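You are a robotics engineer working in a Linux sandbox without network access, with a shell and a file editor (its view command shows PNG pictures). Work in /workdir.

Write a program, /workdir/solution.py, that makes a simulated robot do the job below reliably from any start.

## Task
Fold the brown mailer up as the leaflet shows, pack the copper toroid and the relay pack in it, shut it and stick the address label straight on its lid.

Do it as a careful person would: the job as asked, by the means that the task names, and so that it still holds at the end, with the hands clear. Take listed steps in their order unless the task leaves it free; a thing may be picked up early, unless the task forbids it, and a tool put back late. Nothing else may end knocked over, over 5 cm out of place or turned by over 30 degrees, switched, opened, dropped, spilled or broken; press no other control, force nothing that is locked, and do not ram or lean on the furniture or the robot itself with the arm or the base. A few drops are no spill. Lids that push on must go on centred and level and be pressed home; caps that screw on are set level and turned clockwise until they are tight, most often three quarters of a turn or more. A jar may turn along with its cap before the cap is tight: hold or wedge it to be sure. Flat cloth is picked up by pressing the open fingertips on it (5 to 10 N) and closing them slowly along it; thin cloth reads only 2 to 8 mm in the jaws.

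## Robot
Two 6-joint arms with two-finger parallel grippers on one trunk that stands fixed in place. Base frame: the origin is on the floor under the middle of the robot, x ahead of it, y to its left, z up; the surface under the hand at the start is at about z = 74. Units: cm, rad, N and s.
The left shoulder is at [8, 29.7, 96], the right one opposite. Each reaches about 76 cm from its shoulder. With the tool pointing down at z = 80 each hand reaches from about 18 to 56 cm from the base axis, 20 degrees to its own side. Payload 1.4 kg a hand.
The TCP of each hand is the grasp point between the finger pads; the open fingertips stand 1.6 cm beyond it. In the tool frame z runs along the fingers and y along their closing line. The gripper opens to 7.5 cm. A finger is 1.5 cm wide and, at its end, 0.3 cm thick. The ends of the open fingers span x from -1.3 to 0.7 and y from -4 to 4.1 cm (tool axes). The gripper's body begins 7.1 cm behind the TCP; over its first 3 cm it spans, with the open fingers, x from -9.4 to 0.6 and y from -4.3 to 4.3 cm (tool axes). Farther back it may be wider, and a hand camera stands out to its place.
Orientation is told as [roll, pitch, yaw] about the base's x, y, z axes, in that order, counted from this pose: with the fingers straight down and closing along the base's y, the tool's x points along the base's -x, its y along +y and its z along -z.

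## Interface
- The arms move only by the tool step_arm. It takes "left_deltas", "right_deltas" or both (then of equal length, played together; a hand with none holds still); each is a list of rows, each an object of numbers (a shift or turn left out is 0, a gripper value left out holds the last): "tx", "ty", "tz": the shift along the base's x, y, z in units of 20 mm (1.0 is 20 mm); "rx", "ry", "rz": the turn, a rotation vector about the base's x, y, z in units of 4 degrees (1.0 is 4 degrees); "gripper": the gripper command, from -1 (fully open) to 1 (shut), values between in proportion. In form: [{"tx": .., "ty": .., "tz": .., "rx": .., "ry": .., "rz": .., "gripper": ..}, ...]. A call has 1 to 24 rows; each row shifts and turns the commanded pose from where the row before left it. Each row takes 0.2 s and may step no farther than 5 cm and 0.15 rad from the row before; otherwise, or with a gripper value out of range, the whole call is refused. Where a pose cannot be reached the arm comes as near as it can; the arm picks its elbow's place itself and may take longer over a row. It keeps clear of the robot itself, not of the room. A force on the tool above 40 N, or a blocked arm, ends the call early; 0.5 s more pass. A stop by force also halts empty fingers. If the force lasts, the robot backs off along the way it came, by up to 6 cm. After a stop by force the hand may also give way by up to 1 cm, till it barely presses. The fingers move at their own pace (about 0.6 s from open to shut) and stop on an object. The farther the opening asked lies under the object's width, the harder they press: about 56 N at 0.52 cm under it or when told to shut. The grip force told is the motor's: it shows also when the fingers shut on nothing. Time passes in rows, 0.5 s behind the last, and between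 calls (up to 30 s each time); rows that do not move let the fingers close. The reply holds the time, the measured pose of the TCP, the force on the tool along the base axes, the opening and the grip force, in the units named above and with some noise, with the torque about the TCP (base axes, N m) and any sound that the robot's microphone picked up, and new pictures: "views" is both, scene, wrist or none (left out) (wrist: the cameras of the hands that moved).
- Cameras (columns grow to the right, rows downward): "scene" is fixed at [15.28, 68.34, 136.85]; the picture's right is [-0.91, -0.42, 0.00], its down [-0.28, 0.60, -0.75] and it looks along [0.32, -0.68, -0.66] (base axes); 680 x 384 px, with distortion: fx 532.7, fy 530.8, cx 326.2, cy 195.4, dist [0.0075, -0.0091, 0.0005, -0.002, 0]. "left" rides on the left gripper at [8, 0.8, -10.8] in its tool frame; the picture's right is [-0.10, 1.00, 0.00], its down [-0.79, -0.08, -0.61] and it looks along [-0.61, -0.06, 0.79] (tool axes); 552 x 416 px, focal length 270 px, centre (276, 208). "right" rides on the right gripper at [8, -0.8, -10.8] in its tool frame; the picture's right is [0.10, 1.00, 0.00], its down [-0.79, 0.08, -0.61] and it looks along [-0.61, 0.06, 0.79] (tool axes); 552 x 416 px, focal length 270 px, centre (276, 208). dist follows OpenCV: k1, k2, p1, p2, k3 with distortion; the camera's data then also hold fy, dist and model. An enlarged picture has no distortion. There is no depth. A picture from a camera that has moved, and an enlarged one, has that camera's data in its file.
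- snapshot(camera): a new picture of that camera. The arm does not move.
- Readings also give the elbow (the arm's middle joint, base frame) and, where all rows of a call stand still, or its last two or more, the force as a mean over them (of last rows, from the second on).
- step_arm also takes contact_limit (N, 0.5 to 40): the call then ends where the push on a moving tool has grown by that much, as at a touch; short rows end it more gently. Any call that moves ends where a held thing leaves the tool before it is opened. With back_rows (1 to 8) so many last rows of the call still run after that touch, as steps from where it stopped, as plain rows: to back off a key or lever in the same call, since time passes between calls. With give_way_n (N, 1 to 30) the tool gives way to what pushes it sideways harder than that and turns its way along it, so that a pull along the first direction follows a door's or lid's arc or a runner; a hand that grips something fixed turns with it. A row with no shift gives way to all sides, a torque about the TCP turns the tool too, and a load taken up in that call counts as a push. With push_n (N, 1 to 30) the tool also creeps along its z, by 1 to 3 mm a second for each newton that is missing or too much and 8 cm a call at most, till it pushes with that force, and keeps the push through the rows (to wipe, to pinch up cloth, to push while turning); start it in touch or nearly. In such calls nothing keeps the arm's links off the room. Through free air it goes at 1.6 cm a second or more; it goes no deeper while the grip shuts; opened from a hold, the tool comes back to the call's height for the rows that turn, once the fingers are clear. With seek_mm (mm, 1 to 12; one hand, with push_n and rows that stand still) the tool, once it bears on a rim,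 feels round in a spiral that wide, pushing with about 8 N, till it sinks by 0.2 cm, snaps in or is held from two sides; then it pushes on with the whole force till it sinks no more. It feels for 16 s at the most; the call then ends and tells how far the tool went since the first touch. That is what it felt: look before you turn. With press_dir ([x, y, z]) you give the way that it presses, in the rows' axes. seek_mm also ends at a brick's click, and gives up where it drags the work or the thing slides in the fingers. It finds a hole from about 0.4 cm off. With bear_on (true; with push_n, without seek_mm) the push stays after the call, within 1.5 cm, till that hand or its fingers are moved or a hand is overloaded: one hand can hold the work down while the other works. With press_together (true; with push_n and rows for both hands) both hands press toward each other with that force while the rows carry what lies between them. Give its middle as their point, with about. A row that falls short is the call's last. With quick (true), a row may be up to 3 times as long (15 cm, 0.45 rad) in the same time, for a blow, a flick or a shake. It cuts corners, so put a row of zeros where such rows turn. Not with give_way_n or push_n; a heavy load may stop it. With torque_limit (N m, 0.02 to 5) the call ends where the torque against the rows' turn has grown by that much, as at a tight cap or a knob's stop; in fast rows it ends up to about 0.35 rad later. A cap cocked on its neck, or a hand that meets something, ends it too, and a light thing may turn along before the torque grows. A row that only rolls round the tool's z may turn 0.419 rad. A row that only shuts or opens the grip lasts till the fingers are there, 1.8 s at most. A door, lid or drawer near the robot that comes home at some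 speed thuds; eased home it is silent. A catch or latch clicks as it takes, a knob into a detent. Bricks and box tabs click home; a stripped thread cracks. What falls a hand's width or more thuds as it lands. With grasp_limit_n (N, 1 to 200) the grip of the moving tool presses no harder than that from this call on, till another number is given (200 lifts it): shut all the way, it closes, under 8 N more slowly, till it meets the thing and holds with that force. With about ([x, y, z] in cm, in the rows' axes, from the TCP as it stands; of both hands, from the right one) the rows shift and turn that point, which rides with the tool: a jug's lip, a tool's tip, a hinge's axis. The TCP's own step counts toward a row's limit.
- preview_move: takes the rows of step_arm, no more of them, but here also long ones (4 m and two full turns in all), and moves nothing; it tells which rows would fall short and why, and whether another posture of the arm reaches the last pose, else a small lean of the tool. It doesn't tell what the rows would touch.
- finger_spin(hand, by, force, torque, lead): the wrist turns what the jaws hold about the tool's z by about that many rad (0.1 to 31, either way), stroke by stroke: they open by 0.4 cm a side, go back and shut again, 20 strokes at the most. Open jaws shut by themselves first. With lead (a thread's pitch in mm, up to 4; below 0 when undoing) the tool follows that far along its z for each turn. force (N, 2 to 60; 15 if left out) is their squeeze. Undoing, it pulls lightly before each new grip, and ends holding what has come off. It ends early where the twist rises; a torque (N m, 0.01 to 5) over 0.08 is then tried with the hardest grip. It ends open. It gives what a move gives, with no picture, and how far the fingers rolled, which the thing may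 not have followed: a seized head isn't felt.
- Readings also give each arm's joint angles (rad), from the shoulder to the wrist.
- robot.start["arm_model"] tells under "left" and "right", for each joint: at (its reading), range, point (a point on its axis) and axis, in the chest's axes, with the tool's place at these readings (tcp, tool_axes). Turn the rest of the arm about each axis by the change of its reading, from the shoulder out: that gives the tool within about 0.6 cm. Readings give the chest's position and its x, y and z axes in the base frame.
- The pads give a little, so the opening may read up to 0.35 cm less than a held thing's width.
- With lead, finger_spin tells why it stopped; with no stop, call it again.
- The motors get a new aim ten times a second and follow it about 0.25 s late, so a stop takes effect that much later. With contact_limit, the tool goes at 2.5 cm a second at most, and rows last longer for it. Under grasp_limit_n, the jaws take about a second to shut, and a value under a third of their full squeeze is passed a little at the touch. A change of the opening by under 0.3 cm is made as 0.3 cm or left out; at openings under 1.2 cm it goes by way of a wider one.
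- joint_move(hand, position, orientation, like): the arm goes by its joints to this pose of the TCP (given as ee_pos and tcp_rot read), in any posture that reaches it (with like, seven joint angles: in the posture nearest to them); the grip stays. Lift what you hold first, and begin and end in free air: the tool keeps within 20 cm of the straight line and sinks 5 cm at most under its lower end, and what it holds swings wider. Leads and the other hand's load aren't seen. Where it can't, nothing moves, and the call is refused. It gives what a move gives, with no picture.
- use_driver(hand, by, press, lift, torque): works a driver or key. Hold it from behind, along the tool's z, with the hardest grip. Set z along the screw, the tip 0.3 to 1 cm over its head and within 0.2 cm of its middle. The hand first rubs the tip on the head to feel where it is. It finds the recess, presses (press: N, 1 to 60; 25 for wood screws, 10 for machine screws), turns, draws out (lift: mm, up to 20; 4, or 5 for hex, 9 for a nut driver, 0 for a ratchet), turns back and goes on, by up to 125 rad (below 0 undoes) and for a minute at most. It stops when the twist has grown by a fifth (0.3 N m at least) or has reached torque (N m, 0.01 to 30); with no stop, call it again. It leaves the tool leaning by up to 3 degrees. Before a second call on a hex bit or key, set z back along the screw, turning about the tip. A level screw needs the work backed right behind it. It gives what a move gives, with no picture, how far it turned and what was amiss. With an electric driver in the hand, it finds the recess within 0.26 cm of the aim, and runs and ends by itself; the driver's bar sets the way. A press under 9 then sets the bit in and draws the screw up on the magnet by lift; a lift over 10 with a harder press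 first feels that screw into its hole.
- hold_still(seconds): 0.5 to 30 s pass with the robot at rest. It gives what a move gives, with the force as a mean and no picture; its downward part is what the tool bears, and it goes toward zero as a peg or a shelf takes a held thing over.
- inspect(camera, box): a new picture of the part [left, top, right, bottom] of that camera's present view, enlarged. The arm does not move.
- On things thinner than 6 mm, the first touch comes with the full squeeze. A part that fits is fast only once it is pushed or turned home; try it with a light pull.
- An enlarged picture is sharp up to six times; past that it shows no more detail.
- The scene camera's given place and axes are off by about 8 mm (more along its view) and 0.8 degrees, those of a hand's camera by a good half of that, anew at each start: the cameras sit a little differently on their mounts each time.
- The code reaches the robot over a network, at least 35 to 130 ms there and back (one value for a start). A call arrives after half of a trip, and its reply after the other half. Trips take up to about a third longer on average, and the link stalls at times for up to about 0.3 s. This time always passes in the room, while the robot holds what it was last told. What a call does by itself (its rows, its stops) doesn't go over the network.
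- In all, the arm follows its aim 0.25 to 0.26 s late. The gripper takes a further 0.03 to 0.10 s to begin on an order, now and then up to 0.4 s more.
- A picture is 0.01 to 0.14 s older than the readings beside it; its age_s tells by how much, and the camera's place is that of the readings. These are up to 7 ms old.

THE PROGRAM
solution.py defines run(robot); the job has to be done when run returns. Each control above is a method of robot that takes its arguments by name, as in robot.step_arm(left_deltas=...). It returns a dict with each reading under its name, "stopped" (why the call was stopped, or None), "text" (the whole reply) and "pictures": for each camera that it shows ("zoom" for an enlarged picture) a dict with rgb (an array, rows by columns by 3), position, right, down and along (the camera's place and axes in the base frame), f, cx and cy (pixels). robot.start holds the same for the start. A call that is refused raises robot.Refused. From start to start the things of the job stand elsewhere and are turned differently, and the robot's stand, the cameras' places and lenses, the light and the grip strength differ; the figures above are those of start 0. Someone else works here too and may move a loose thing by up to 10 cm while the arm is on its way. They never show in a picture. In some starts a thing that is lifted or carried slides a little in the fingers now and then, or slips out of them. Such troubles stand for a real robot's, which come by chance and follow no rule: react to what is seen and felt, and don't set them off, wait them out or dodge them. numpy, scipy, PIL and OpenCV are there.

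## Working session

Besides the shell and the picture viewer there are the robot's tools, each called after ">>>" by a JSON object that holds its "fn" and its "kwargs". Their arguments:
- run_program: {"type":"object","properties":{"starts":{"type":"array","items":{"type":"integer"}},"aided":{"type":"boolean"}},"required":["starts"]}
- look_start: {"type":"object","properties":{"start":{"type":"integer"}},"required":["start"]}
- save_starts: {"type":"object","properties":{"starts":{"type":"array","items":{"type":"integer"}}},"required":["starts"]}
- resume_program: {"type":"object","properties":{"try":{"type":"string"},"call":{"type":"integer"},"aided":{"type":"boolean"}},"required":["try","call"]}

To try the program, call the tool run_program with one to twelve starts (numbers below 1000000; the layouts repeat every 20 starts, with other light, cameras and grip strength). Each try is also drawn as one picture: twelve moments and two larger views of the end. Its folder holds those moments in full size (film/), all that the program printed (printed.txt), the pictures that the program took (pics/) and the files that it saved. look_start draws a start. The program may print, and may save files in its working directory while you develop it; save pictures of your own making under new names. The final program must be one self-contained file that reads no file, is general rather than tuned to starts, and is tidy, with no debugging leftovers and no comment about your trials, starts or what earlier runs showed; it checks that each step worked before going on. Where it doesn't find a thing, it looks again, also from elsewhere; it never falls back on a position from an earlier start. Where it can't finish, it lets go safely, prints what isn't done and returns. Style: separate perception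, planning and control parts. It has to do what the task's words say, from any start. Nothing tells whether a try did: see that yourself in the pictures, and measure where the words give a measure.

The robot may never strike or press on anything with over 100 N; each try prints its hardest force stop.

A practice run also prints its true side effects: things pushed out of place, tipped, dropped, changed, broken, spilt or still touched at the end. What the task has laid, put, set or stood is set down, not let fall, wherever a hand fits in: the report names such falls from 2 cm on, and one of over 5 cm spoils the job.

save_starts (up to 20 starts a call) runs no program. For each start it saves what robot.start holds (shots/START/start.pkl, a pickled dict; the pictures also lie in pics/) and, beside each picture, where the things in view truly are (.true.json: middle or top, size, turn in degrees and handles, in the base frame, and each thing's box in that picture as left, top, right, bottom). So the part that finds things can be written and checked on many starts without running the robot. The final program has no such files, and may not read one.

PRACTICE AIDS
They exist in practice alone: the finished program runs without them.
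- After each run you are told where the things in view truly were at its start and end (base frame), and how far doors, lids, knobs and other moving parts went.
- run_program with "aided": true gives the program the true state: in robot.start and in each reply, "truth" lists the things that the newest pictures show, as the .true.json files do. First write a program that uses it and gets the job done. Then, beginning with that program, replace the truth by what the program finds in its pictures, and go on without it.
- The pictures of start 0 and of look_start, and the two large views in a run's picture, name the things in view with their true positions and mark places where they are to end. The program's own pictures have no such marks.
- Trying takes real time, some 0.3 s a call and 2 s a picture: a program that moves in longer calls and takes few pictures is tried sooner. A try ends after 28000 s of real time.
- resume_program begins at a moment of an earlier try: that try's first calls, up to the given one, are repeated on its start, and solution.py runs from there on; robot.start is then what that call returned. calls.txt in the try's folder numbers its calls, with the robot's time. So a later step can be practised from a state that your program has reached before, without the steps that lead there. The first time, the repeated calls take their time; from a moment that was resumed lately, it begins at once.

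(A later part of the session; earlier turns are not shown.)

```bash
cd /workdir && cat src/50_folding.py
```

```text
# ---------------------------------------------------------------- control: working on the card


class Bench:
    """Both hands at work on the mailer."""

    def __init__(self, rig, watcher):
        self.rig, self.belief, self.room, self.arms = rig, rig.belief, rig.room, rig.arms
        self.watcher, self.holding, self.misses = watcher, {}, collections.Counter()

    def play(self, frame, options=None, **paths):
        self.rig.play({hand: [step.within(frame) for step in path] for hand, path in paths.items()}, **options or {})

    def slide(self, plan):
        """Slides the mailer along a path under the fingertips."""
        self.rig.travel(dict.fromkeys(HANDS, 0), **{hand: raised(tools[0], 3) for hand, tools in plan.tools.items()})
        self.rig.settle(*HANDS, within=0.25, tries=2)
        self.watcher.look(*HANDS)
        self.rig.play({hand: [Step(raised(tools[0], z)) for z in (2, 1.1)] + touch_down(tools[0], plan.PRESS) for hand, tools in plan.tools.items()})
        tips = lambda: np.array([apply(self.arms[hand].tool, FINGERTIP) for hand in HANDS]) * [1, 1, 0]
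        held, more = apply(inv(self.belief.box), tips()), np.zeros((2, 3))
        pull = lambda way: plan.PRESS * (plan.DRAG * way / max(np.linalg.norm(way), 0.5) - Z)
        self.rig.play({hand: [Step(b, force=pull((b - a)[:3, 3])) for a, b in zip(tools, tools[1:])] for hand, tools in plan.tools.items()})
        for _ in range(4):
            lags = apply(plan.path[-1], held) - tips()
            self.note("slid", "left", lags=lags[:, :2].ravel(), right=self.rig.reply["right_wrist_force"])
            if np.linalg.norm(lags, axis=1).max() < 0.4:
                break
            more += np.clip(lags, -1.2, 1.2)
            self.rig.play({hand: [Step(plan.tools[hand][-1], force=pull(lag) + extra)] * 2 for hand, lag, extra in zip(HANDS, lags, more)})
        (u, v, _), (x, y, _) = held[1] - held[0], np.diff(tips(), axis=0)[0]
        turn = math.atan2(y, x) - math.atan2(v, u)
        self.belief.put(level(*(tips().mean(0) - rot(Z * turn) @ held.mean(0))[:2], turn), 0.8, 4)
        self.let_go(HANDS, 3)

    def carry(self, plan):
        """Slides the mailer along a path by its front wall."""
        hand, grip = plan.hand, plan.grip
        self.take_hold(hand, grip, **{OTHER[hand]: rest_pose(OTHER[hand])})
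        self.rig.play({hand: [Step(frame @ grip.tool) for frame in plan.path[1:]]})
        self.rig.settle(hand, within=0.2, tries=2)
        self.belief.put(plan.path[-1], 0.6, 3)
        self.holding[hand] = (plan.path[-1], grip)
        self.release(hand)

    def tip(self, hand, frame, own=(0, 0, TIP)):
        """Where a point of the tool is, in the mailer's frame."""
        return apply(inv(frame) @ self.arms[hand].tool, own)

    def stand_on(self, plan, frame, start, at):
        """Touches down gently; returns the press to ask for so that the force read comes to the plan's."""
        gentle = plan.PRESS - 7
        self.play(frame, **{plan.hand: touch_down(start, gentle, at)})
        return float(np.clip(plan.PRESS + gentle - self.rig.reply[plan.hand + "_wrist_force"][2], gentle, plan.PRESS + 2))

    def catch_edge(self, plan, frame, angle=0.0):
        """Shuts the fingers on an edge, from try to try a little differently, and raises it a bit; returns the tool's
        first pose, the press and the last step."""
        hand, arm, gently = plan.hand, self.arms[plan.hand], dict(grasp_limit_n=plan.GRIP)
        start, at = plan.start(angle, self.misses[hand]), plan.standing if angle else plan.middle
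        self.misses[hand] += 1
        self.rig.go(speed=1, **{hand: frame @ raised(start, 0.7 + plan.edge.length * math.sin(angle))})
        self.rig.settle(hand, within=0.1)
        if angle:
            self.rig.go(speed=0.5, **{hand: frame @ raised(start, 0.7)})
        press = self.stand_on(plan, frame, start, at)
        self.play(frame, gently, **{hand: [Step(start, 6.0, -Z * press, at)] * 5})
        caught, path = arm.opening, plan.rolling(start, plan.FIRST_ROLL * np.arange(1, 5) / 4, press + 2)
        self.play(frame, gently, **{hand: path})
        self.note("catch", hand, attempt=self.misses[hand], caught=caught, press=press)
        if arm.opening < max(caught - 0.45, 5.7) - 0.5 * (angle > 0):
            self.open_pinch(hand, frame, path[-1])
            raise Trouble("the fingers did not catch the edge")
        self.misses[hand] -= 1
        return start, press + 2, path[-1]

    def pinch(self, plan):
        """Raises a panel's edge with one hand."""
        hand, name, other = plan.hand, plan.edge.name, OTHER[plan.hand]
        self.rig.travel({hand: OPEN}, **{hand: self.belief.box @ raised(plan.start(), 3.5), other: rest_pose(other)})
        self.watcher.look(hand)
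        frame, angle = self.belief.box, slope(self.belief.angles, name)
        start, press, _ = self.catch_edge(plan, frame, angle * (angle > rad(4)))
        path = plan.rolling(start, np.linspace(plan.FIRST_ROLL, plan.roll, 9)[1:], press)
        self.play(frame, **{hand: path})
        self.note("rolled", hand)
        self.open_pinch(hand, frame, path[-1])
        self.belief.expect(name, deg(self.belief.angles[name]) + 12, 8)

    def fold_over(self, plan, end=143, dwell=8):
        """Pushes a raised panel over to an angle, so that its crease takes a set."""
        hand, holder, edge, frame = plan.hand, OTHER[plan.hand], plan.edge, self.belief.box
        start = self.belief.angles[edge.name]
        depth = min(plan.DEPTH, edge.length * math.sin(start) - 0.4)
        self.rig.travel(dict.fromkeys(HANDS, 0), **{hand: frame @ plan.tool(start, -1.5, 1.0), holder: frame @ plan.hold.approach})
        path = [Step(plan.tool(start, depth * k, beyond)) for k, beyond in ((0, 0.9), (1, 0.9), (1, 0.7), (1, 0.4), (1, 0.1))]
        path += [Step(plan.tool(start, depth), force=-edge.out * push) for push in (1.5, 3)]
        self.play(frame, **{hand: path, holder: plan.hold.taking()})
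        self.holding[holder] = (frame, plan.hold)
        angles = np.r_[np.arange(deg(start) + 5, 55, 5), np.arange(max(60, deg(start) + 5), end, 9), end]
        extra = 0.0
        for part in np.split(angles, np.searchsorted(angles, [65, 100, 130])):
            path = [Step(plan.tool(rad(a), depth), force=edge.direction(rad(a + 90)) * edge.moment / (edge.length - depth)
                         - edge.out * (np.interp(a, [30, 70], [3, 0]) + extra * math.sin(rad(a))) - Z * np.interp(a, [140, 175], [0, 5]))
                    for a in part]
            if path:
                self.play(frame, **{hand: path})
                lag = self.tip(hand, frame, plan.corner) - apply(path[-1].target, plan.corner)
                extra += 1.5 * (lag @ edge.out) * (part[-1] > 80)
                self.note("at", hand, angle=part[-1], lag=lag)
        self.rig.robot.hold_still(seconds=dwell)
        path = [Step(plan.tool(rad(a), depth)) for a in np.arange(end - 14, 75, -14)]
        self.play(frame, **{hand: path + [Step(pose(edge.out * 0.5 * k + Z * 0.9 * k) @ path[-1].target) for k in (1, 2, 3)]})
        self.belief.nudged(0.2, 1)
        self.belief.expect(edge.name, 0.56 * end, 7)

    def take_hold(self, holder, hold, widths=None, **goals):
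        """Brings the holding hand to its hold, unless it is there already; the other hand goes to its goal."""
        widths = dict(widths or {})
        there = holder in self.holding and gap(self.holding[holder][1].tool, hold.tool)[0] < 0.1
        self.release(*goals, *[] if there else [holder])
        if not there:
            widths[holder], goals[holder] = hold.width, self.belief.box @ hold.approach
        if goals:
            self.rig.travel(widths, **goals)
        if not there:
            self.rig.settle(holder, within=0.15, tries=2)
            self.watcher.look(holder)
            self.play(self.belief.box, **{holder: hold.taking()})
            self.holding[holder] = (self.belief.box, hold)
            self.belief.nudged(0.2, 1.5)
            if isinstance(hold, FrontGrip):
                self.belief.expect("front", 89, 2)
        if OTHER[holder] in widths:
            self.rig.settle(OTHER[holder], within=0.25, tries=2)
            self.watcher.look(OTHER[holder])

    def release(self, *hands):
        """Takes these hands off the mailer, if they hold it."""
        held = {hand: self.holding.pop(hand) for hand in hands if hand in self.holding}
        for part in (lambda hold: hold.loosening(), lambda hold: hold.leaving()):
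            paths = {hand: [step.within(frame) for step in part(hold)] for hand, (frame, hold) in held.items() if part(hold)}
            if paths:
                self.rig.play(paths)
        for _, hold in held.values():
            if isinstance(hold, FrontGrip) and not self.watcher.locked:
                self.belief.expect("front", deg(hold.wall), 4)

    def reach_in(self, plan):
        first = plan.stages[0]
        self.play(self.belief.box, **{plan.hand: [Step(plan.drawn_back(first, share)) for share in (0.75, 0.5, 0.3, 0.15, 0, 0)]})

    def push(self, plan, dwell=0):
        first = plan.stages[0]
        self.take_hold(OTHER[plan.hand], plan.hold, {plan.hand: first.width}, **{plan.hand: self.belief.box @ plan.drawn_back(first)})
        self.reach_in(plan)
        self.sweep(plan)
        self.come_back(plan, dwell)

    def swing(self, plan, dwell):
        """Creases a panel by gripping it and turning it about its hinge."""
        hand, (first, gripped) = plan.hand, plan.stages[:2]
        self.take_hold(OTHER[hand], plan.hold, {hand: first.width}, **{hand: self.belief.box @ plan.drawn_back(first)})
        self.reach_in(plan)
        self.play(self.belief.box, **{hand: [plan.step(gripped)] * 4})
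        self.note("gripped", hand)
        if self.arms[hand].opening < 0.1:
            raise Trouble(f"the fingers missed the {plan.panel}")
        self.sweep(plan, 1, feedback=plan.panel.endswith("wing"))
        self.come_back(plan, dwell)
        self.release(OTHER[hand])
        self.belief.nudged(0.5, 2)

    def roll(self, plan):
        """Raises a side wall, rolls its strip over the ears and presses the tab home."""
        side, holder, s = plan.hand, OTHER[plan.hand], SIDES[plan.hand]
        axes = plan.stages[0].axes
        under = lambda out, height=0.0: placed(axes, vec(s * (19.2 + out), -2.6, 0.9 + height), tip_corner(axes, -Z))
        self.take_hold(holder, plan.hold, {side: 0}, **{side: self.belief.box @ under(3.5, 2)})
        frame, grip = self.belief.box, self.holding[holder][1]
        own = lambda steps: [step.within(inv(frame) @ self.holding[holder][0]) for step in steps]
        self.play(frame, **{holder: own(grip.lifting((3, 7, 11, 15, 19, 19))),
                            side: [Step(under(3.5, height)) for height in (1.5, 1, 0.6, 0.3, 0.1, 0)]})
        self.rig.settle(*HANDS, within=0.15, tries=2)
        self.play(frame, **{side: [Step(under(out)) for out in (2.6, 1.7, 0.8, 0)]})
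        self.note("under", side)
        self.play(frame, **{holder: own(grip.lifting((15, 11, 7, 3, 0)) + [Step(grip.tool, force=grip.force)]),
                            side: [plan.step(stage) for stage in plan.between(*plan.stages[:2], 0.7)]})
        self.sweep(plan, 1, feedback=False)
        self.note("curled", side)
        self.belief.nudged(0.4, 1.5)
        self.seat_tab(side, frame, plan.stages[-1].axes)
        for part in ("outer", "top", "inner", "front ear", "back ear"):
            self.belief.expect(f"{side} {part}", 89.5, 1)
            self.watcher.locked.add(f"{side} {part}")
        self.belief.expect("front", 88, 3)

    def seat_tab(self, side, frame, axes):
        """Squeezes a rolled wall and strokes it downward until its tab clicks."""
        astride, clicks = lambda z: placed(axes, vec(SIDES[side] * 8.4, 0, z), (0, 0, TIP)), self.rig.clicks
        self.play(frame, **{side: [Step(astride(1.6), 1.7)] * 2 + [Step(astride(1.9), 0)] * 4})
        for squeeze in (6, 7.5, 5):
            self.play(frame, dict(grasp_limit_n=squeeze), **{side: [Step(astride(1.9), 0)] * 6})
            self.note("light", side)
            if self.arms[side].opening < 0.6:
                break
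            self.play(frame, **{side: [Step(astride(z), 0, -Z * squeeze * k) for z, k in ((1.6, 0.3), (1.3, 0.6), (1, 0.9), (0.7, 1.2), (0.7, 1.2))]})
            self.note("stroked", side)
            self.play(frame, dict(grasp_limit_n=200), **{side: [Step(astride(1.2), 0)] + [Step(astride(1.2), 1.6)] * 3})
            if self.rig.clicks > clicks:
                break
            self.play(frame, **{side: [Step(astride(1.9), 1.6)] * 2 + [Step(astride(1.9), 0)] * 4})
        self.play(frame, dict(grasp_limit_n=200), **{side: [Step(astride(1.4) @ pose(-Z * back), 3) for back in (0, 0, 1, 3, 5, 7)]})
        if self.rig.clicks == clicks:
            raise Trouble(f"the {side} wall's tab did not click")

    def shut(self, plan):
        """Leads the creased tuck in behind the front wall and presses the lid down."""
        hand, holder = plan.hand, OTHER[plan.hand]
        self.take_hold(holder, plan.hold, {hand: plan.WIDE}, **{hand: self.belief.box @ plan.approach})
        frame = self.belief.box
        try:
            self.play(frame, **{hand: plan.bending})
            self.note("wedged", hand)
            self.keep_to(hand, frame, plan.leaning)
            self.note("leaned", hand)
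            self.release(holder)
            self.keep_to(hand, frame, plan.leading)
            self.note("led", hand)
            self.play(frame, **{hand: plan.pressing})
            self.note("pressed", hand)
            if self.tip(hand, frame, plan.pressing[-1].at)[2] > HEIGHT + 1.1:
                raise Trouble("the lid did not go down")
            self.rig.robot.hold_still(seconds=30)
            for name in ("lid", "tuck", "left wing", "right wing"):
                self.belief.expect(name, 90, 3)
        finally:
            self.belief.nudged(0.5, 2)
            self.let_go([hand], 3, OPEN)
            self.rig.rise(hand, TABLE_Z + 19)

    def press_lid(self, hand, hold):
        """Holds the lid down until its crease has taken a set."""
        self.rig.travel({hand: 0}, **{hand: self.belief.box @ raised(hold.tool, 4.5), OTHER[hand]: rest_pose(OTHER[hand])})
        self.play(self.belief.box, **{hand: [Step(raised(hold.tool, z), force=-Z * 3) for z in (3.5, 2.7, 2, 1.5)] + hold.taking()})
        self.rig.robot.hold_still(seconds=30)
        self.note("pressed", hand)
        self.play(self.belief.box, **{hand: hold.leaving()})
        self.belief.expect("lid", 87, 4)

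    def keep_to(self, hand, frame, path):
        """Plays a path bit by bit, pushing the harder the farther the fingers trail it."""
        more = np.zeros(3)
        for first in range(0, len(path), 2):
            part = path[first:first + 2]
            for _ in range(4):
                self.play(frame, **{hand: [Step(step.target, step.width, step.force + more, step.at) for step in part]})
                part = part[-1:]
                lag = apply(part[0].target, part[0].at) - self.tip(hand, frame, part[0].at)
                more = more + Push.GAIN * lag
                if np.linalg.norm(lag) < 0.25:
                    break
            self.note("kept", hand, lag=lag, more=more)
            if np.linalg.norm(lag) > 0.9:
                raise Trouble("something is in the hand's way")

    def raise_back_wall(self, push, pinch):
        """One hand lifts the flat back wall a little by its ear; the other slips a finger under the tuck and lifts it over."""
        self.rig.travel({pinch.hand: OPEN, push.hand: 0}, **{pinch.hand: self.belief.box @ raised(pinch.start(), 3.5),
                                                             push.hand: self.belief.box @ push.drawn_back(push.stages[0])})
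        self.watcher.look(*HANDS)
        frame = self.belief.box
        *_, lifting = self.catch_edge(pinch, frame)
        self.reach_in(push)
        self.open_pinch(pinch.hand, frame, lifting)
        self.belief.expect("back", 4, 4)
        self.take_hold(pinch.hand, push.hold)
        self.sweep(push)
        self.come_back(push, 0)

    def open_pinch(self, hand, frame, last):
        self.play(frame, **{hand: [Step(last.target, width, last.force * share, last.at)
                                   for width, share in ((last.width, 0.6), (OPEN, 0.5), (OPEN, 0.4), (OPEN, 0))]})
        self.play(frame, dict(grasp_limit_n=200), **{hand: [Step(raised(last.target, z)) for z in (0.5, 1.5, 3)]})
        self.belief.nudged(0.5, 2)

    def act(self, plan, stages, more=np.zeros(3), then=()):
        """Takes the working hand through these stages of a push, and the holding hand along if it has to tilt the mailer."""
        paths = {plan.hand: [step.within(self.belief.box) for step in [plan.step(stage, more) for stage in stages] + list(then)]}
        if "tilt" in stages[0].angles:
            frame, grip = self.holding[OTHER[plan.hand]]
            paths[OTHER[plan.hand]] = [step.within(frame) for step in grip.lifting([stage.angles["tilt"] for stage in stages])]
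        self.rig.play(paths)

    def sweep(self, plan, first=0, feedback=True):
        """Carries out a push from one of its stages on; the holding hand stays down."""
        hand, frame = plan.hand, self.belief.box
        more = np.zeros(3)
        for a, b in zip(plan.stages[first:], plan.stages[first + 1:]):
            stages = plan.between(a, b)
            for _ in range(1 + plan.CORRECTIONS):
                self.act(plan, stages, more)
                lag = apply(plan.step(b).target, plan.tip(b)) - self.tip(hand, frame, plan.tip(b))
                more, stages = more + plan.GAIN * feedback * lag, [b]
                more *= min(1.0, 5 / (np.linalg.norm(more) + 1e-9))
                if (abs(lag @ plan.normal(b)) < 0.45 and np.linalg.norm(lag) < 0.8) or not feedback:
                    break
            self.note("at", hand, angles=np.array(list(b.angles.values())), lag=lag, more=more)

    def come_back(self, plan, dwell):
        """Lets the crease take its set, and follows the panel back."""
        hand, frame = plan.hand, self.belief.box
        if dwell:
            self.rig.robot.hold_still(seconds=dwell)
        self.note("pushed", hand)
        stages = plan.stages[-1:] + plan.returns
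        self.act(plan, [stage for a, b in zip(stages, stages[1:]) for stage in plan.between(a, b, 2.0)])
        self.play(frame, **{hand: [Step(plan.drawn_back(stages[-1], share)) for share in (0, 0.2, 0.5, 1)]})
        self.belief.nudged(0.2, 1)
        for name, angle in stages[-1].angles.items():
            if name in HINGES and abs(rad(angle) - self.belief.angles[name]) > rad(3):
                self.belief.expect(name, angle, 8)

    def let_go(self, hands, height, width=None):
        goals = {hand: self.arms[hand].goal for hand in hands}
        self.rig.play({hand: [Step(goal, force=-Z * press) for press in (4, 0)] + [Step(raised(goal, z), width) for z in (0.5, 1.5, height)]
                       for hand, goal in goals.items()})

    def back_off(self):
        """After trouble: lets go of whatever the hands hold or press on, and draws them back."""
        card = cKDTree(apply(self.belief.box, mailer_points(self.belief.angles)))
        for hand in sorted(HANDS, key=lambda hand: hand in self.holding):
            arm = self.arms[hand]
            try:
                if hand in self.holding:
                    self.release(hand)
                elif card.query(apply(arm.tool, FINGERTIP))[0] < 3 or apply(arm.tool, FINGERTIP)[2] < TABLE_Z + 3:
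                    width = min(max(arm.opening + 1.5, 2.5), OPEN)
                    self.rig.play({hand: [Step(arm.tool @ pose(-Z * back), width) for back in (0, 0.3, 1, 2.5, 4, 5.5)]}, grasp_limit_n=200)
                self.rig.grip(hand, arm.width)
            except Trouble:
                self.rig.reset_command(hand)
        self.belief.nudged(0.8, 4)

    def note(self, *_, **__):
        pass
```

>>> {"fn": "run_program", "kwargs": {"starts": [60,61,62,64,66,67,70,71,72,76,78,79], "aided": true}}

```text
start 60: the program ran to its end; ended at 450 s after 325 calls; force stops 0; side effects: none; picture: runs/130_start60/film.png
truly, at the start (base frame, cm): brown mailer middle [30.8, 9.6, 74.1], turned -117.0 degrees; copper toroid middle [30.2, 29.4, 74.8], turned 84.0 degrees; brown mailer inside top [31.2, 9.4, 74.3], turned -117.0 degrees; relay pack middle [48.2, 26.7, 74.8], turned -68.0 degrees; address label middle [40.0, -22.6, 81.6], turned -54.0 degrees; brown mailer right wall top middle [24.2, -3.7, 74.1], turned to -0.0 degrees (shut 90.0, open 0.0); brown mailer right inner wall middle [22.8, -6.4, 74.1], turned to -0.0 degrees (shut 90.0, open 0.0); brown mailer right outer wall middle [25.6, -0.8, 74.1], turned to -0.0 degrees (shut 90.0, open 0.0); brown mailer right back ear middle [32.5, -3.0, 74.1], turned to 0.0 degrees (shut 90.0, open 0.0); brown mailer right front ear middle [19.7, 3.4, 74.1], turned to -0.0 degrees (shut 90.0, open 0.0); brown mailer right lid wing middle [39.4, -5.6, 74.1], turned to 0.0 degrees (shut 90.0, open 0.0); brown mailer left front ear middle [29.0, 22.1, 74.1], turned to -0.0 degrees (shut 90.0, open 0.0); brown mailer back wall middle [37.4, 6.3, 74.1], turned to -0.0 degrees (shut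 90.0, open 0.0); brown mailer left wall top middle [37.4, 22.8, 74.1], turned to -0.0 degrees (shut 90.0, open 0.0); brown mailer left inner wall middle [38.8, 25.5, 74.1], turned to -0.0 degrees (shut 90.0, open 0.0); brown mailer left outer wall middle [36.0, 20.0, 74.1], turned to -0.0 degrees (shut 90.0, open 0.0)
truly, at the end (base frame, cm): brown mailer middle [32.0, 12.4, 74.2], turned -127.0 degrees; brown mailer inside top [32.4, 12.2, 74.3], turned -127.0 degrees; relay pack middle [49.9, 46.0, 74.8], turned 3.0 degrees; address label middle [40.0, -22.6, 81.6], turned -54.0 degrees; brown mailer left front ear middle [32.6, 25.1, 74.6], turned to 0.1 degrees (shut 90.0, open 0.0); brown mailer left inner wall middle [42.7, 26.7, 74.2], turned to 0.0 degrees (shut 90.0, open 0.0); brown mailer left wall top middle [40.9, 24.3, 74.2], turned to -0.0 degrees (shut 90.0, open 0.0); label feeder middle [44.6, -19.2, 77.7], turned -54.0 degrees; brown mailer left outer wall middle [39.0, 21.8, 74.2], turned to 0.1 degrees (shut 90.0, open 0.0); brown mailer left back ear middle [44.1, 16.5, 74.2], turned to 0.2 degrees (shut 90.0, open 0.0); brown mailer front wall middle [26.2, 16.8, 74.6], turned to 9.8 degrees (shut 90.0, open 0.0); brown mailer back wall middle [37.9, 8.0, 74.1], turned to 0.0 degrees (shut 90.0, open 0.0); brown mailer left lid wing middle [49.5, 11.5, 74.2], turned to 0.0 degrees (shut 90.0, open 0.0); brown mailer right lid wing middle [37.9, -4.0, 74.2], turned to 0.2 degrees (shut 90.0, open 0.0); brown mailer right front ear middle [20.1, 8.4, 74.6], turned to 0.1 degrees (shut 90.0, open 0.0); brown mailer lid middle [43.7, 3.7, 74.2], turned to 0.0 degrees (shut 90.0, open 0.0)
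truly, parts that move: brown mailer right wall top turns from 90 (shut) to 0 (open) degrees: -0 at the start, -0 to 1 on the way, 0.6 at the end; brown mailer right inner wall turns from 90 (shut) to 0 (open) degrees: -0 at the start, -0 to -0 on the way, -0 at the end; brown mailer right outer wall turns from 90 (shut) to 0 (open) degrees: -0 at the start, -0 to 0.3 on the way, 0.3 at the end; brown mailer right back ear turns from 90 (shut) to 0 (open) degrees: 0 at the start, 0 to 0.3 on the way, 0.3 at the end; brown mailer right front ear turns from 90 (shut) to 0 (open) degrees: -0 at the start, -0 to 0.1 on the way, 0.1 at the end; brown mailer right lid wing turns from 90 (shut) to 0 (open) degrees: 0 at the start, 0 to 0.2 on the way, 0.2 at the end; brown mailer left front ear turns from 90 (shut) to 0 (open) degrees: -0 at the start, -0 to 0.1 on the way, 0.1 at the end; brown mailer back wall turns from 90 (shut) to 0 (open) degrees: -0 at the start, -0.1 to -0 on the way, 0 at the end

start 61: the program ran to its end; ended at 351 s after 246 calls; force stops 0; side effects: none; picture: runs/130_start61/film.png
truly, at the start (base frame, cm): brown mailer middle [36.0, -9.8, 74.1], turned 124.0 degrees; copper toroid middle [37.2, 8.5, 74.8], turned -155.0 degrees; brown mailer inside top [35.7, -10.0, 74.3], turned 124.0 degrees; relay pack middle [46.8, 29.0, 74.8], turned 97.0 degrees; address label middle [36.9, -48.6, 81.6], turned -89.0 degrees; brown mailer left back ear middle [36.0, -22.5, 74.1], turned to 0.0 degrees (shut 90.0, open 0.0); brown mailer back wall middle [30.0, -13.9, 74.1], turned to -0.0 degrees (shut 90.0, open 0.0); brown mailer left outer wall middle [42.6, -19.4, 74.1], turned to -0.0 degrees (shut 90.0, open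 0.0); brown mailer right front ear middle [36.1, 2.9, 74.1], turned to -0.0 degrees (shut 90.0, open 0.0); brown mailer right inner wall middle [26.0, 4.9, 74.1], turned to 0.0 degrees (shut 90.0, open 0.0); brown mailer right wall top middle [27.7, 2.4, 74.1], turned to -0.0 degrees (shut 90.0, open 0.0); brown mailer left lid wing middle [29.5, -26.0, 74.1], turned to 0.0 degrees (shut 90.0, open 0.0); brown mailer left wall top middle [44.4, -22.0, 74.1], turned to -0.0 degrees (shut 90.0, open 0.0); brown mailer right outer wall middle [29.5, -0.2, 74.1], turned to -0.0 degrees (shut 90.0, open 0.0); brown mailer lid middle [24.0, -18.0, 74.1], turned to -0.0 degrees (shut 90.0, open 0.0); brown mailer left inner wall middle [46.1, -24.5, 74.1], turned to -0.0 degrees (shut 90.0, open 0.0)
truly, at the end (base frame, cm): brown mailer middle [33.9, 2.5, 74.1], turned -126.0 degrees; copper toroid middle [35.0, 34.5, 74.8], turned -125.0 degrees; brown mailer inside top [34.3, 2.3, 74.3], turned -126.0 degrees; relay pack middle [46.8, 29.0, 74.8], turned 97.0 degrees; address label middle [36.9, -48.6, 81.6], turned -89.0 degrees; brown mailer left front ear middle [34.4, 15.2, 74.2], turned to 1.1 degrees (shut 90.0, open 0.0); brown mailer left inner wall middle [44.5, 16.8, 74.2], turned to -0.0 degrees (shut 90.0, open 0.0); label feeder middle [42.6, -48.4, 77.7], turned -89.0 degrees; brown mailer right lid wing middle [39.8, -13.9, 74.2], turned to 0.9 degrees (shut 90.0, open 0.0); brown mailer left wall top middle [42.7, 14.4, 74.2], turned to -0.1 degrees (shut 90.0, open 0.0); brown mailer left outer wall middle [40.9, 11.9, 74.2], turned to 0.1 degrees (shut 90.0, open 0.0); brown mailer right back ear middle [33.5, -10.2, 74.2], turned to 1.0 degrees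 (shut 90.0, open 0.0); brown mailer right inner wall middle [23.3, -11.9, 74.2], turned to 0.0 degrees (shut 90.0, open 0.0); brown mailer right wall top middle [25.2, -9.4, 74.2], turned to -0.0 degrees (shut 90.0, open 0.0); brown mailer front wall middle [28.1, 6.8, 74.2], turned to 0.2 degrees (shut 90.0, open 0.0); brown mailer right outer wall middle [27.0, -6.9, 74.2], turned to 0.1 degrees (shut 90.0, open 0.0)
truly, parts that move: brown mailer left back ear turns from 90 (shut) to 0 (open) degrees: 0 at the start, 0 to 0.9 on the way, 0.8 at the end; brown mailer back wall turns from 90 (shut) to 0 (open) degrees: -0 at the start, -0.1 to 0.1 on the way, 0 at the end; brown mailer left outer wall turns from 90 (shut) to 0 (open) degrees: -0 at the start, -0 to 0.3 on the way, 0.1 at the end; brown mailer right front ear turns from 90 (shut) to 0 (open) degrees: -0 at the start, -0 to 1.4 on the way, 1.2 at the end; brown mailer right inner wall turns from 90 (shut) to 0 (open) degrees: 0 at the start, 0 to 0 on the way, 0 at the end; brown mailer right wall top turns from 90 (shut) to 0 (open) degrees: -0 at the start, -0 to -0 on the way, -0 at the end; brown mailer left lid wing turns from 90 (shut) to 0 (open) degrees: 0 at the start, 0 to 0.7 on the way, 0.7 at the end; brown mailer left wall top turns from 90 (shut) to 0 (open) degrees: -0 at the start, -0.1 to -0 on the way, -0.1 at the end

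start 62: the program ran to its end; ended at 361 s after 256 calls; force stops 2, the hardest at 40 N; side effects: none; picture: runs/130_start62/film.png
truly, at the start (base frame, cm): brown mailer middle [45.6, 7.0, 74.1], turned 89.0 degrees; copper toroid middle [28.5, 27.8, 74.8], turned -85.0 degrees; brown mailer inside top [45.2, 7.0, 74.3], turned 89.0 degrees; relay pack middle [51.6, 34.6, 74.8], turned 172.0 degrees; address label middle [26.8, -36.8, 81.6], turned -93.0 degrees; brown mailer left lid wing middle [30.9, -2.4, 74.1], turned to 0.0 degrees (shut 90.0, open 0.0); brown mailer left back ear middle [38.2, -3.3, 74.1], turned to 0.0 degrees (shut 90.0, open 0.0); brown mailer tuck flap middle [24.2, 7.5, 74.1], turned to -0.0 degrees (shut 90.0, open 0.0); brown mailer lid middle [31.0, 7.3, 74.1], turned to -0.0 degrees (shut 90.0, open 0.0); brown mailer back wall middle [38.2, 7.2, 74.1], turned to -0.0 degrees (shut 90.0, open 0.0); brown mailer right lid wing middle [31.3, 17.0, 74.1], turned to 0.0 degrees (shut 90.0, open 0.0); brown mailer left outer wall middle [45.4, -4.6, 74.1], turned to -0.0 degrees (shut 90.0, open 0.0); brown mailer left wall top middle [45.3, -7.8, 74.1], turned to -0.0 degrees (shut 90.0, open 0.0); brown mailer right back ear middle [38.6, 17.6, 74.1], turned to 0.0 degrees (shut 90.0, open 0.0); brown mailer left inner wall middle [45.2, -10.8, 74.1], turned to -0.0 degrees (shut 90.0, open 0.0); brown mailer right wall top middle [45.9, 21.8, 74.1], turned to -0.0 degrees (shut 90.0, open 0.0)
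truly, at the end (base frame, cm): brown mailer middle [32.9, 7.0, 74.2], turned -107.0 degrees; copper toroid middle [34.9, 40.0, 74.8], turned -55.0 degrees; brown mailer inside top [33.3, 6.8, 74.3], turned -107.0 degrees; relay pack middle [51.6, 34.6, 74.8], turned 172.0 degrees; address label middle [26.8, -36.8, 81.6], turned -93.0 degrees; label feeder middle [32.4, -37.2, 77.7], turned -93.0 degrees; brown mailer left inner wall middle [38.2, 24.0, 74.2], turned to -0.1 degrees (shut 90.0, open 0.0); brown mailer left wall top middle [37.3, 21.1, 74.2], turned to 0.4 degrees (shut 90.0, open 0.0); brown mailer left outer wall middle [36.4, 18.1, 74.2], turned to 0.3 degrees (shut 90.0, open 0.0); brown mailer left front ear middle [29.1, 19.1, 74.3], turned to 0.1 degrees (shut 90.0, open 0.0); brown mailer left back ear middle [42.9, 14.8, 74.2], turned to 0.5 degrees (shut 90.0, open 0.0); brown mailer right inner wall middle [27.7, -10.1, 74.3], turned to -0.1 degrees (shut 90.0, open 0.0); brown mailer left lid wing middle [49.7, 11.9, 74.2], turned to 0.7 degrees (shut 90.0, open 0.0); brown mailer front wall middle [25.9, 9.1, 74.3], turned to 4.1 degrees (shut 90.0, open 0.0); brown mailer right wall top middle [28.6, -7.2, 74.2], turned to 0.4 degrees (shut 90.0, open 0.0); brown mailer back wall middle [40.0, 4.8, 74.2], turned to -0.0 degrees (shut 90.0, open 0.0)
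truly, parts that move: brown mailer left lid wing turns from 90 (shut) to 0 (open) degrees: 0 at the start, 0 to 0.7 on the way, 0.7 at the end; brown mailer left back ear turns from 90 (shut) to 0 (open) degrees: 0 at the start, 0 to 0.6 on the way, 0.5 at the end; brown mailer tuck flap turns from 90 (shut) to 0 (open) degrees: -0 at the start, -0 to 0.5 on the way, 0.5 at the end; brown mailer lid turns from 90 (shut) to 0 (open) degrees: -0 at the start, -0.1 to 0.1 on the way, 0.1 at the end; brown mailer back wall turns from 90 (shut) to 0 (open) degrees: -0 at the start, -0.1 to 0.1 on the way, -0 at the end; brown mailer right lid wing turns from 90 (shut) to 0 (open) degrees: 0 at the start, 0 to 0.9 on the way, 0.8 at the end; brown mailer left outer wall turns from 90 (shut) to 0 (open) degrees: -0 at the start, -0 to 0.9 on the way, 0.3 at the end; brown mailer left wall top turns from 90 (shut) to 0 (open) degrees: -0 at the start, -0.1 to 1.3 on the way, 0.4 at the end

start 64: the program ran to its end; ended at 335 s after 236 calls; force stops 0; side effects: none; picture: runs/130_start64/film.png
truly, at the start (base frame, cm): brown mailer middle [28.0, 1.7, 74.1], turned -69.0 degrees; copper toroid middle [41.0, 26.7, 74.8], turned -108.0 degrees; brown mailer inside top [28.4, 1.8, 74.3], turned -69.0 degrees; relay pack middle [39.5, 42.8, 74.8], turned -5.0 degrees; address label middle [45.9, -28.6, 81.6], turned -71.0 degrees; brown mailer front wall middle [21.2, -1.0, 74.1], turned to 0.0 degrees (shut 90.0, open 0.0); brown mailer right front ear middle [25.1, -10.7, 74.1], turned to -0.0 degrees (shut 90.0, open 0.0); brown mailer right outer wall middle [32.2, -9.2, 74.1], turned to -0.0 degrees (shut 90.0, open 0.0); brown mailer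 back wall middle [34.8, 4.3, 74.1], turned to -0.0 degrees (shut 90.0, open 0.0); brown mailer right wall top middle [33.3, -12.1, 74.1], turned to -0.0 degrees (shut 90.0, open 0.0); brown mailer right back ear middle [38.5, -5.5, 74.1], turned to 0.0 degrees (shut 90.0, open 0.0); brown mailer right inner wall middle [34.4, -15.0, 74.1], turned to -0.0 degrees (shut 90.0, open 0.0); brown mailer left front ear middle [17.5, 8.8, 74.1], turned to -0.0 degrees (shut 90.0, open 0.0); brown mailer left outer wall middle [23.8, 12.5, 74.1], turned to -0.0 degrees (shut 90.0, open 0.0); brown mailer left back ear middle [30.9, 14.0, 74.1], turned to 0.0 degrees (shut 90.0, open 0.0); brown mailer lid middle [41.5, 6.9, 74.1], turned to -0.0 degrees (shut 90.0, open 0.0)
truly, at the end (base frame, cm): brown mailer middle [32.1, 0.0, 74.2], turned -126.0 degrees; copper toroid middle [35.7, 34.2, 74.8], turned -107.0 degrees; brown mailer inside top [32.4, -0.2, 74.3], turned -126.0 degrees; relay pack middle [39.5, 42.8, 74.8], turned -5.0 degrees; address label middle [45.9, -28.6, 81.6], turned -71.0 degrees; label feeder middle [51.3, -26.8, 77.7], turned -71.0 degrees; brown mailer right lid wing middle [38.0, -16.4, 74.2], turned to 0.2 degrees (shut 90.0, open 0.0); brown mailer left inner wall middle [42.7, 14.3, 74.2], turned to 0.1 degrees (shut 90.0, open 0.0); brown mailer left front ear middle [32.5, 12.7, 74.4], turned to 0.4 degrees (shut 90.0, open 0.0); brown mailer right back ear middle [31.6, -12.7, 74.2], turned to 0.3 degrees (shut 90.0, open 0.0); brown mailer left wall top middle [40.8, 11.9, 74.2], turned to -0.1 degrees (shut 90.0, open 0.0); brown mailer left outer wall middle [39.0, 9.4, 74.2], turned to 0.1 degrees (shut 90.0, open 0.0); brown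 mailer right inner wall middle [21.5, -14.4, 74.2], turned to -0.0 degrees (shut 90.0, open 0.0); brown mailer right wall top middle [23.3, -11.9, 74.2], turned to 0.2 degrees (shut 90.0, open 0.0); brown mailer tuck flap middle [49.2, -12.7, 74.2], turned to 0.0 degrees (shut 90.0, open 0.0); brown mailer right outer wall middle [25.1, -9.4, 74.2], turned to 0.3 degrees (shut 90.0, open 0.0)
truly, parts that move: brown mailer front wall turns from 90 (shut) to 0 (open) degrees: 0 at the start, 0 to 10.5 on the way, 5.3 at the end; brown mailer right front ear turns from 90 (shut) to 0 (open) degrees: -0 at the start, -0 to 0.3 on the way, 0.3 at the end; brown mailer right outer wall turns from 90 (shut) to 0 (open) degrees: -0 at the start, -0 to 0.3 on the way, 0.3 at the end; brown mailer back wall turns from 90 (shut) to 0 (open) degrees: -0 at the start, -0 to 0.1 on the way, 0 at the end; brown mailer right wall top turns from 90 (shut) to 0 (open) degrees: -0 at the start, -0 to 0.3 on the way, 0.2 at the end; brown mailer right back ear turns from 90 (shut) to 0 (open) degrees: 0 at the start, 0 to 0.3 on the way, 0.3 at the end; brown mailer right inner wall turns from 90 (shut) to 0 (open) degrees: -0 at the start, -0 to -0 on the way, -0 at the end; brown mailer left front ear turns from 90 (shut) to 0 (open) degrees: -0 at the start, -0 to 0.4 on the way, 0.4 at the end

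start 66: the program ran to its end; ended at 382 s after 266 calls; force stops 0; side effects: none; picture: runs/130_start66/film.png
truly, at the start (base frame, cm): brown mailer middle [40.5, -18.6, 74.1], turned -122.0 degrees; copper toroid middle [39.6, 15.6, 74.8], turned -147.0 degrees; brown mailer inside top [40.9, -18.8, 74.3], turned -122.0 degrees; relay pack middle [51.1, 12.3, 74.8], turned -7.0 degrees; brown mailer right front ear middle [28.9, -23.6, 74.1], turned to -0.0 degrees (shut 90.0, open 0.0); brown mailer right outer wall middle [34.3, -28.5, 74.1], turned to -0.0 degrees (shut 90.0, open 0.0); brown mailer front wall middle [34.3, -14.7, 74.1], turned to 0.0 degrees (shut 90.0, open 0.0); brown mailer right wall top middle [32.7, -31.1, 74.1], turned to -0.0 degrees (shut 90.0, open 0.0); brown mailer right inner wall middle [31.1, -33.7, 74.1], turned to -0.0 degrees (shut 90.0, open 0.0); brown mailer right back ear middle [41.1, -31.3, 74.1], turned to 0.0 degrees (shut 90.0, open 0.0); brown mailer back wall middle [46.8, -22.5, 74.1], turned to -0.0 degrees (shut 90.0, open 0.0); brown mailer left front ear middle [40.0, -5.9, 74.1], turned to -0.0 degrees (shut 90.0, open 0.0); brown mailer left outer wall middle [46.7, -8.7, 74.1], turned to -0.0 degrees (shut 90.0, open 0.0); brown mailer right lid wing middle [47.7, -34.6, 74.1], turned to 0.0 degrees (shut 90.0, open 0.0); brown mailer lid middle [52.9, -26.4, 74.1], turned to -0.0 degrees (shut 90.0, open 0.0); brown mailer left back ear middle [52.2, -13.6, 74.1], turned to 0.0 degrees (shut 90.0, open 0.0)
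truly, at the end (base frame, cm): brown mailer middle [34.8, -2.1, 74.2], turned -94.0 degrees; copper toroid middle [31.1, 43.1, 74.8], turned -112.0 degrees; brown mailer inside top [35.2, -2.2, 74.3], turned -94.0 degrees; relay pack middle [37.4, 35.2, 74.8], turned 1.0 degrees; address label middle [59.3, -41.1, 81.6], turned -88.0 degrees; brown mailer right inner wall middle [33.5, -19.9, 74.2], turned to 0.3 degrees (shut 90.0, open 0.0); brown mailer right wall top middle [33.7, -16.9, 74.2], turned to -0.3 degrees (shut 90.0, open 0.0); brown mailer left inner wall middle [36.2, 15.6, 74.2], turned to -0.0 degrees (shut 90.0, open 0.0); brown mailer right outer wall middle [33.9, -13.8, 74.2], turned to 0.4 degrees (shut 90.0, open 0.0); brown mailer right back ear middle [41.2, -13.1, 74.2], turned to 0.4 degrees (shut 90.0, open 0.0); brown mailer left wall top middle [36.0, 12.6, 74.2], turned to -0.0 degrees (shut 90.0, open 0.0); brown mailer right lid wing middle [48.6, -12.9, 74.2], turned to 0.2 degrees (shut 90.0, open 0.0); brown mailer right front ear middle [26.9, -12.0, 74.4], turned to 0.0 degrees (shut 90.0, open 0.0); brown mailer left outer wall middle [35.7, 9.5, 74.2], turned to 0.0 degrees (shut 90.0, open 0.0); brown mailer left front ear middle [28.5, 8.8, 74.4], turned to 0.4 degrees (shut 90.0, open 0.0); brown mailer left back ear middle [42.8, 7.7, 74.2], turned to 0.4 degrees (shut 90.0, open 0.0)
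truly, parts that move: brown mailer right front ear turns from 90 (shut) to 0 (open) degrees: -0 at the start, -0 to 0.1 on the way, 0 at the end; brown mailer right outer wall turns from 90 (shut) to 0 (open) degrees: -0 at the start, -0.1 to 0.6 on the way, 0.4 at the end; brown mailer front wall turns from 90 (shut) to 0 (open) degrees: 0 at the start, 0 to 11.3 on the way, 4.6 at the end; brown mailer right wall top turns from 90 (shut) to 0 (open) degrees: -0 at the start, -0.7 to -0 on the way, -0.3 at the end; brown mailer right inner wall turns from 90 (shut) to 0 (open) degrees: -0 at the start, -0 to 0.9 on the way, 0.3 at the end; brown mailer right back ear turns from 90 (shut) to 0 (open) degrees: 0 at the start, 0 to 0.4 on the way, 0.4 at the end; brown mailer back wall turns from 90 (shut) to 0 (open) degrees: -0 at the start, -0 to 0.1 on the way, -0 at the end; brown mailer left front ear turns from 90 (shut) to 0 (open) degrees: -0 at the start, -0 to 0.4 on the way, 0.4 at the end

start 67: the program ran to its end; ended at 359 s after 259 calls; force stops 0; side effects: none; picture: runs/130_start67/film.png
truly, at the start (base frame, cm): brown mailer middle [36.9, -14.9, 74.1], turned 33.0 degrees; copper toroid middle [31.6, 25.6, 74.8], turned -70.0 degrees; brown mailer inside top [36.7, -14.6, 74.3], turned 33.0 degrees; relay pack middle [42.2, 24.0, 74.8], turned -156.0 degrees; address label middle [40.9, -35.9, 81.6], turned -113.0 degrees; brown mailer left front ear middle [32.1, -26.7, 74.1], turned to -0.0 degrees (shut 90.0, open 0.0); brown mailer left outer wall middle [27.2, -21.3, 74.1], turned to -0.0 degrees (shut 90.0, open 0.0); brown mailer left wall top middle [24.5, -23.0, 74.1], turned to -0.0 degrees (shut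 90.0, open 0.0); brown mailer front wall middle [40.9, -21.1, 74.1], turned to 0.0 degrees (shut 90.0, open 0.0); brown mailer left inner wall middle [22.0, -24.6, 74.1], turned to -0.0 degrees (shut 90.0, open 0.0); brown mailer left back ear middle [24.3, -14.6, 74.1], turned to 0.0 degrees (shut 90.0, open 0.0); brown mailer back wall middle [32.9, -8.8, 74.1], turned to -0.0 degrees (shut 90.0, open 0.0); brown mailer tuck flap middle [25.3, 3.0, 74.1], turned to -0.0 degrees (shut 90.0, open 0.0); label feeder middle [46.2, -38.1, 77.7], turned -113.0 degrees; brown mailer left lid wing middle [20.9, -8.0, 74.1], turned to 0.0 degrees (shut 90.0, open 0.0); brown mailer right front ear middle [49.6, -15.3, 74.1], turned to -0.0 degrees (shut 90.0, open 0.0)
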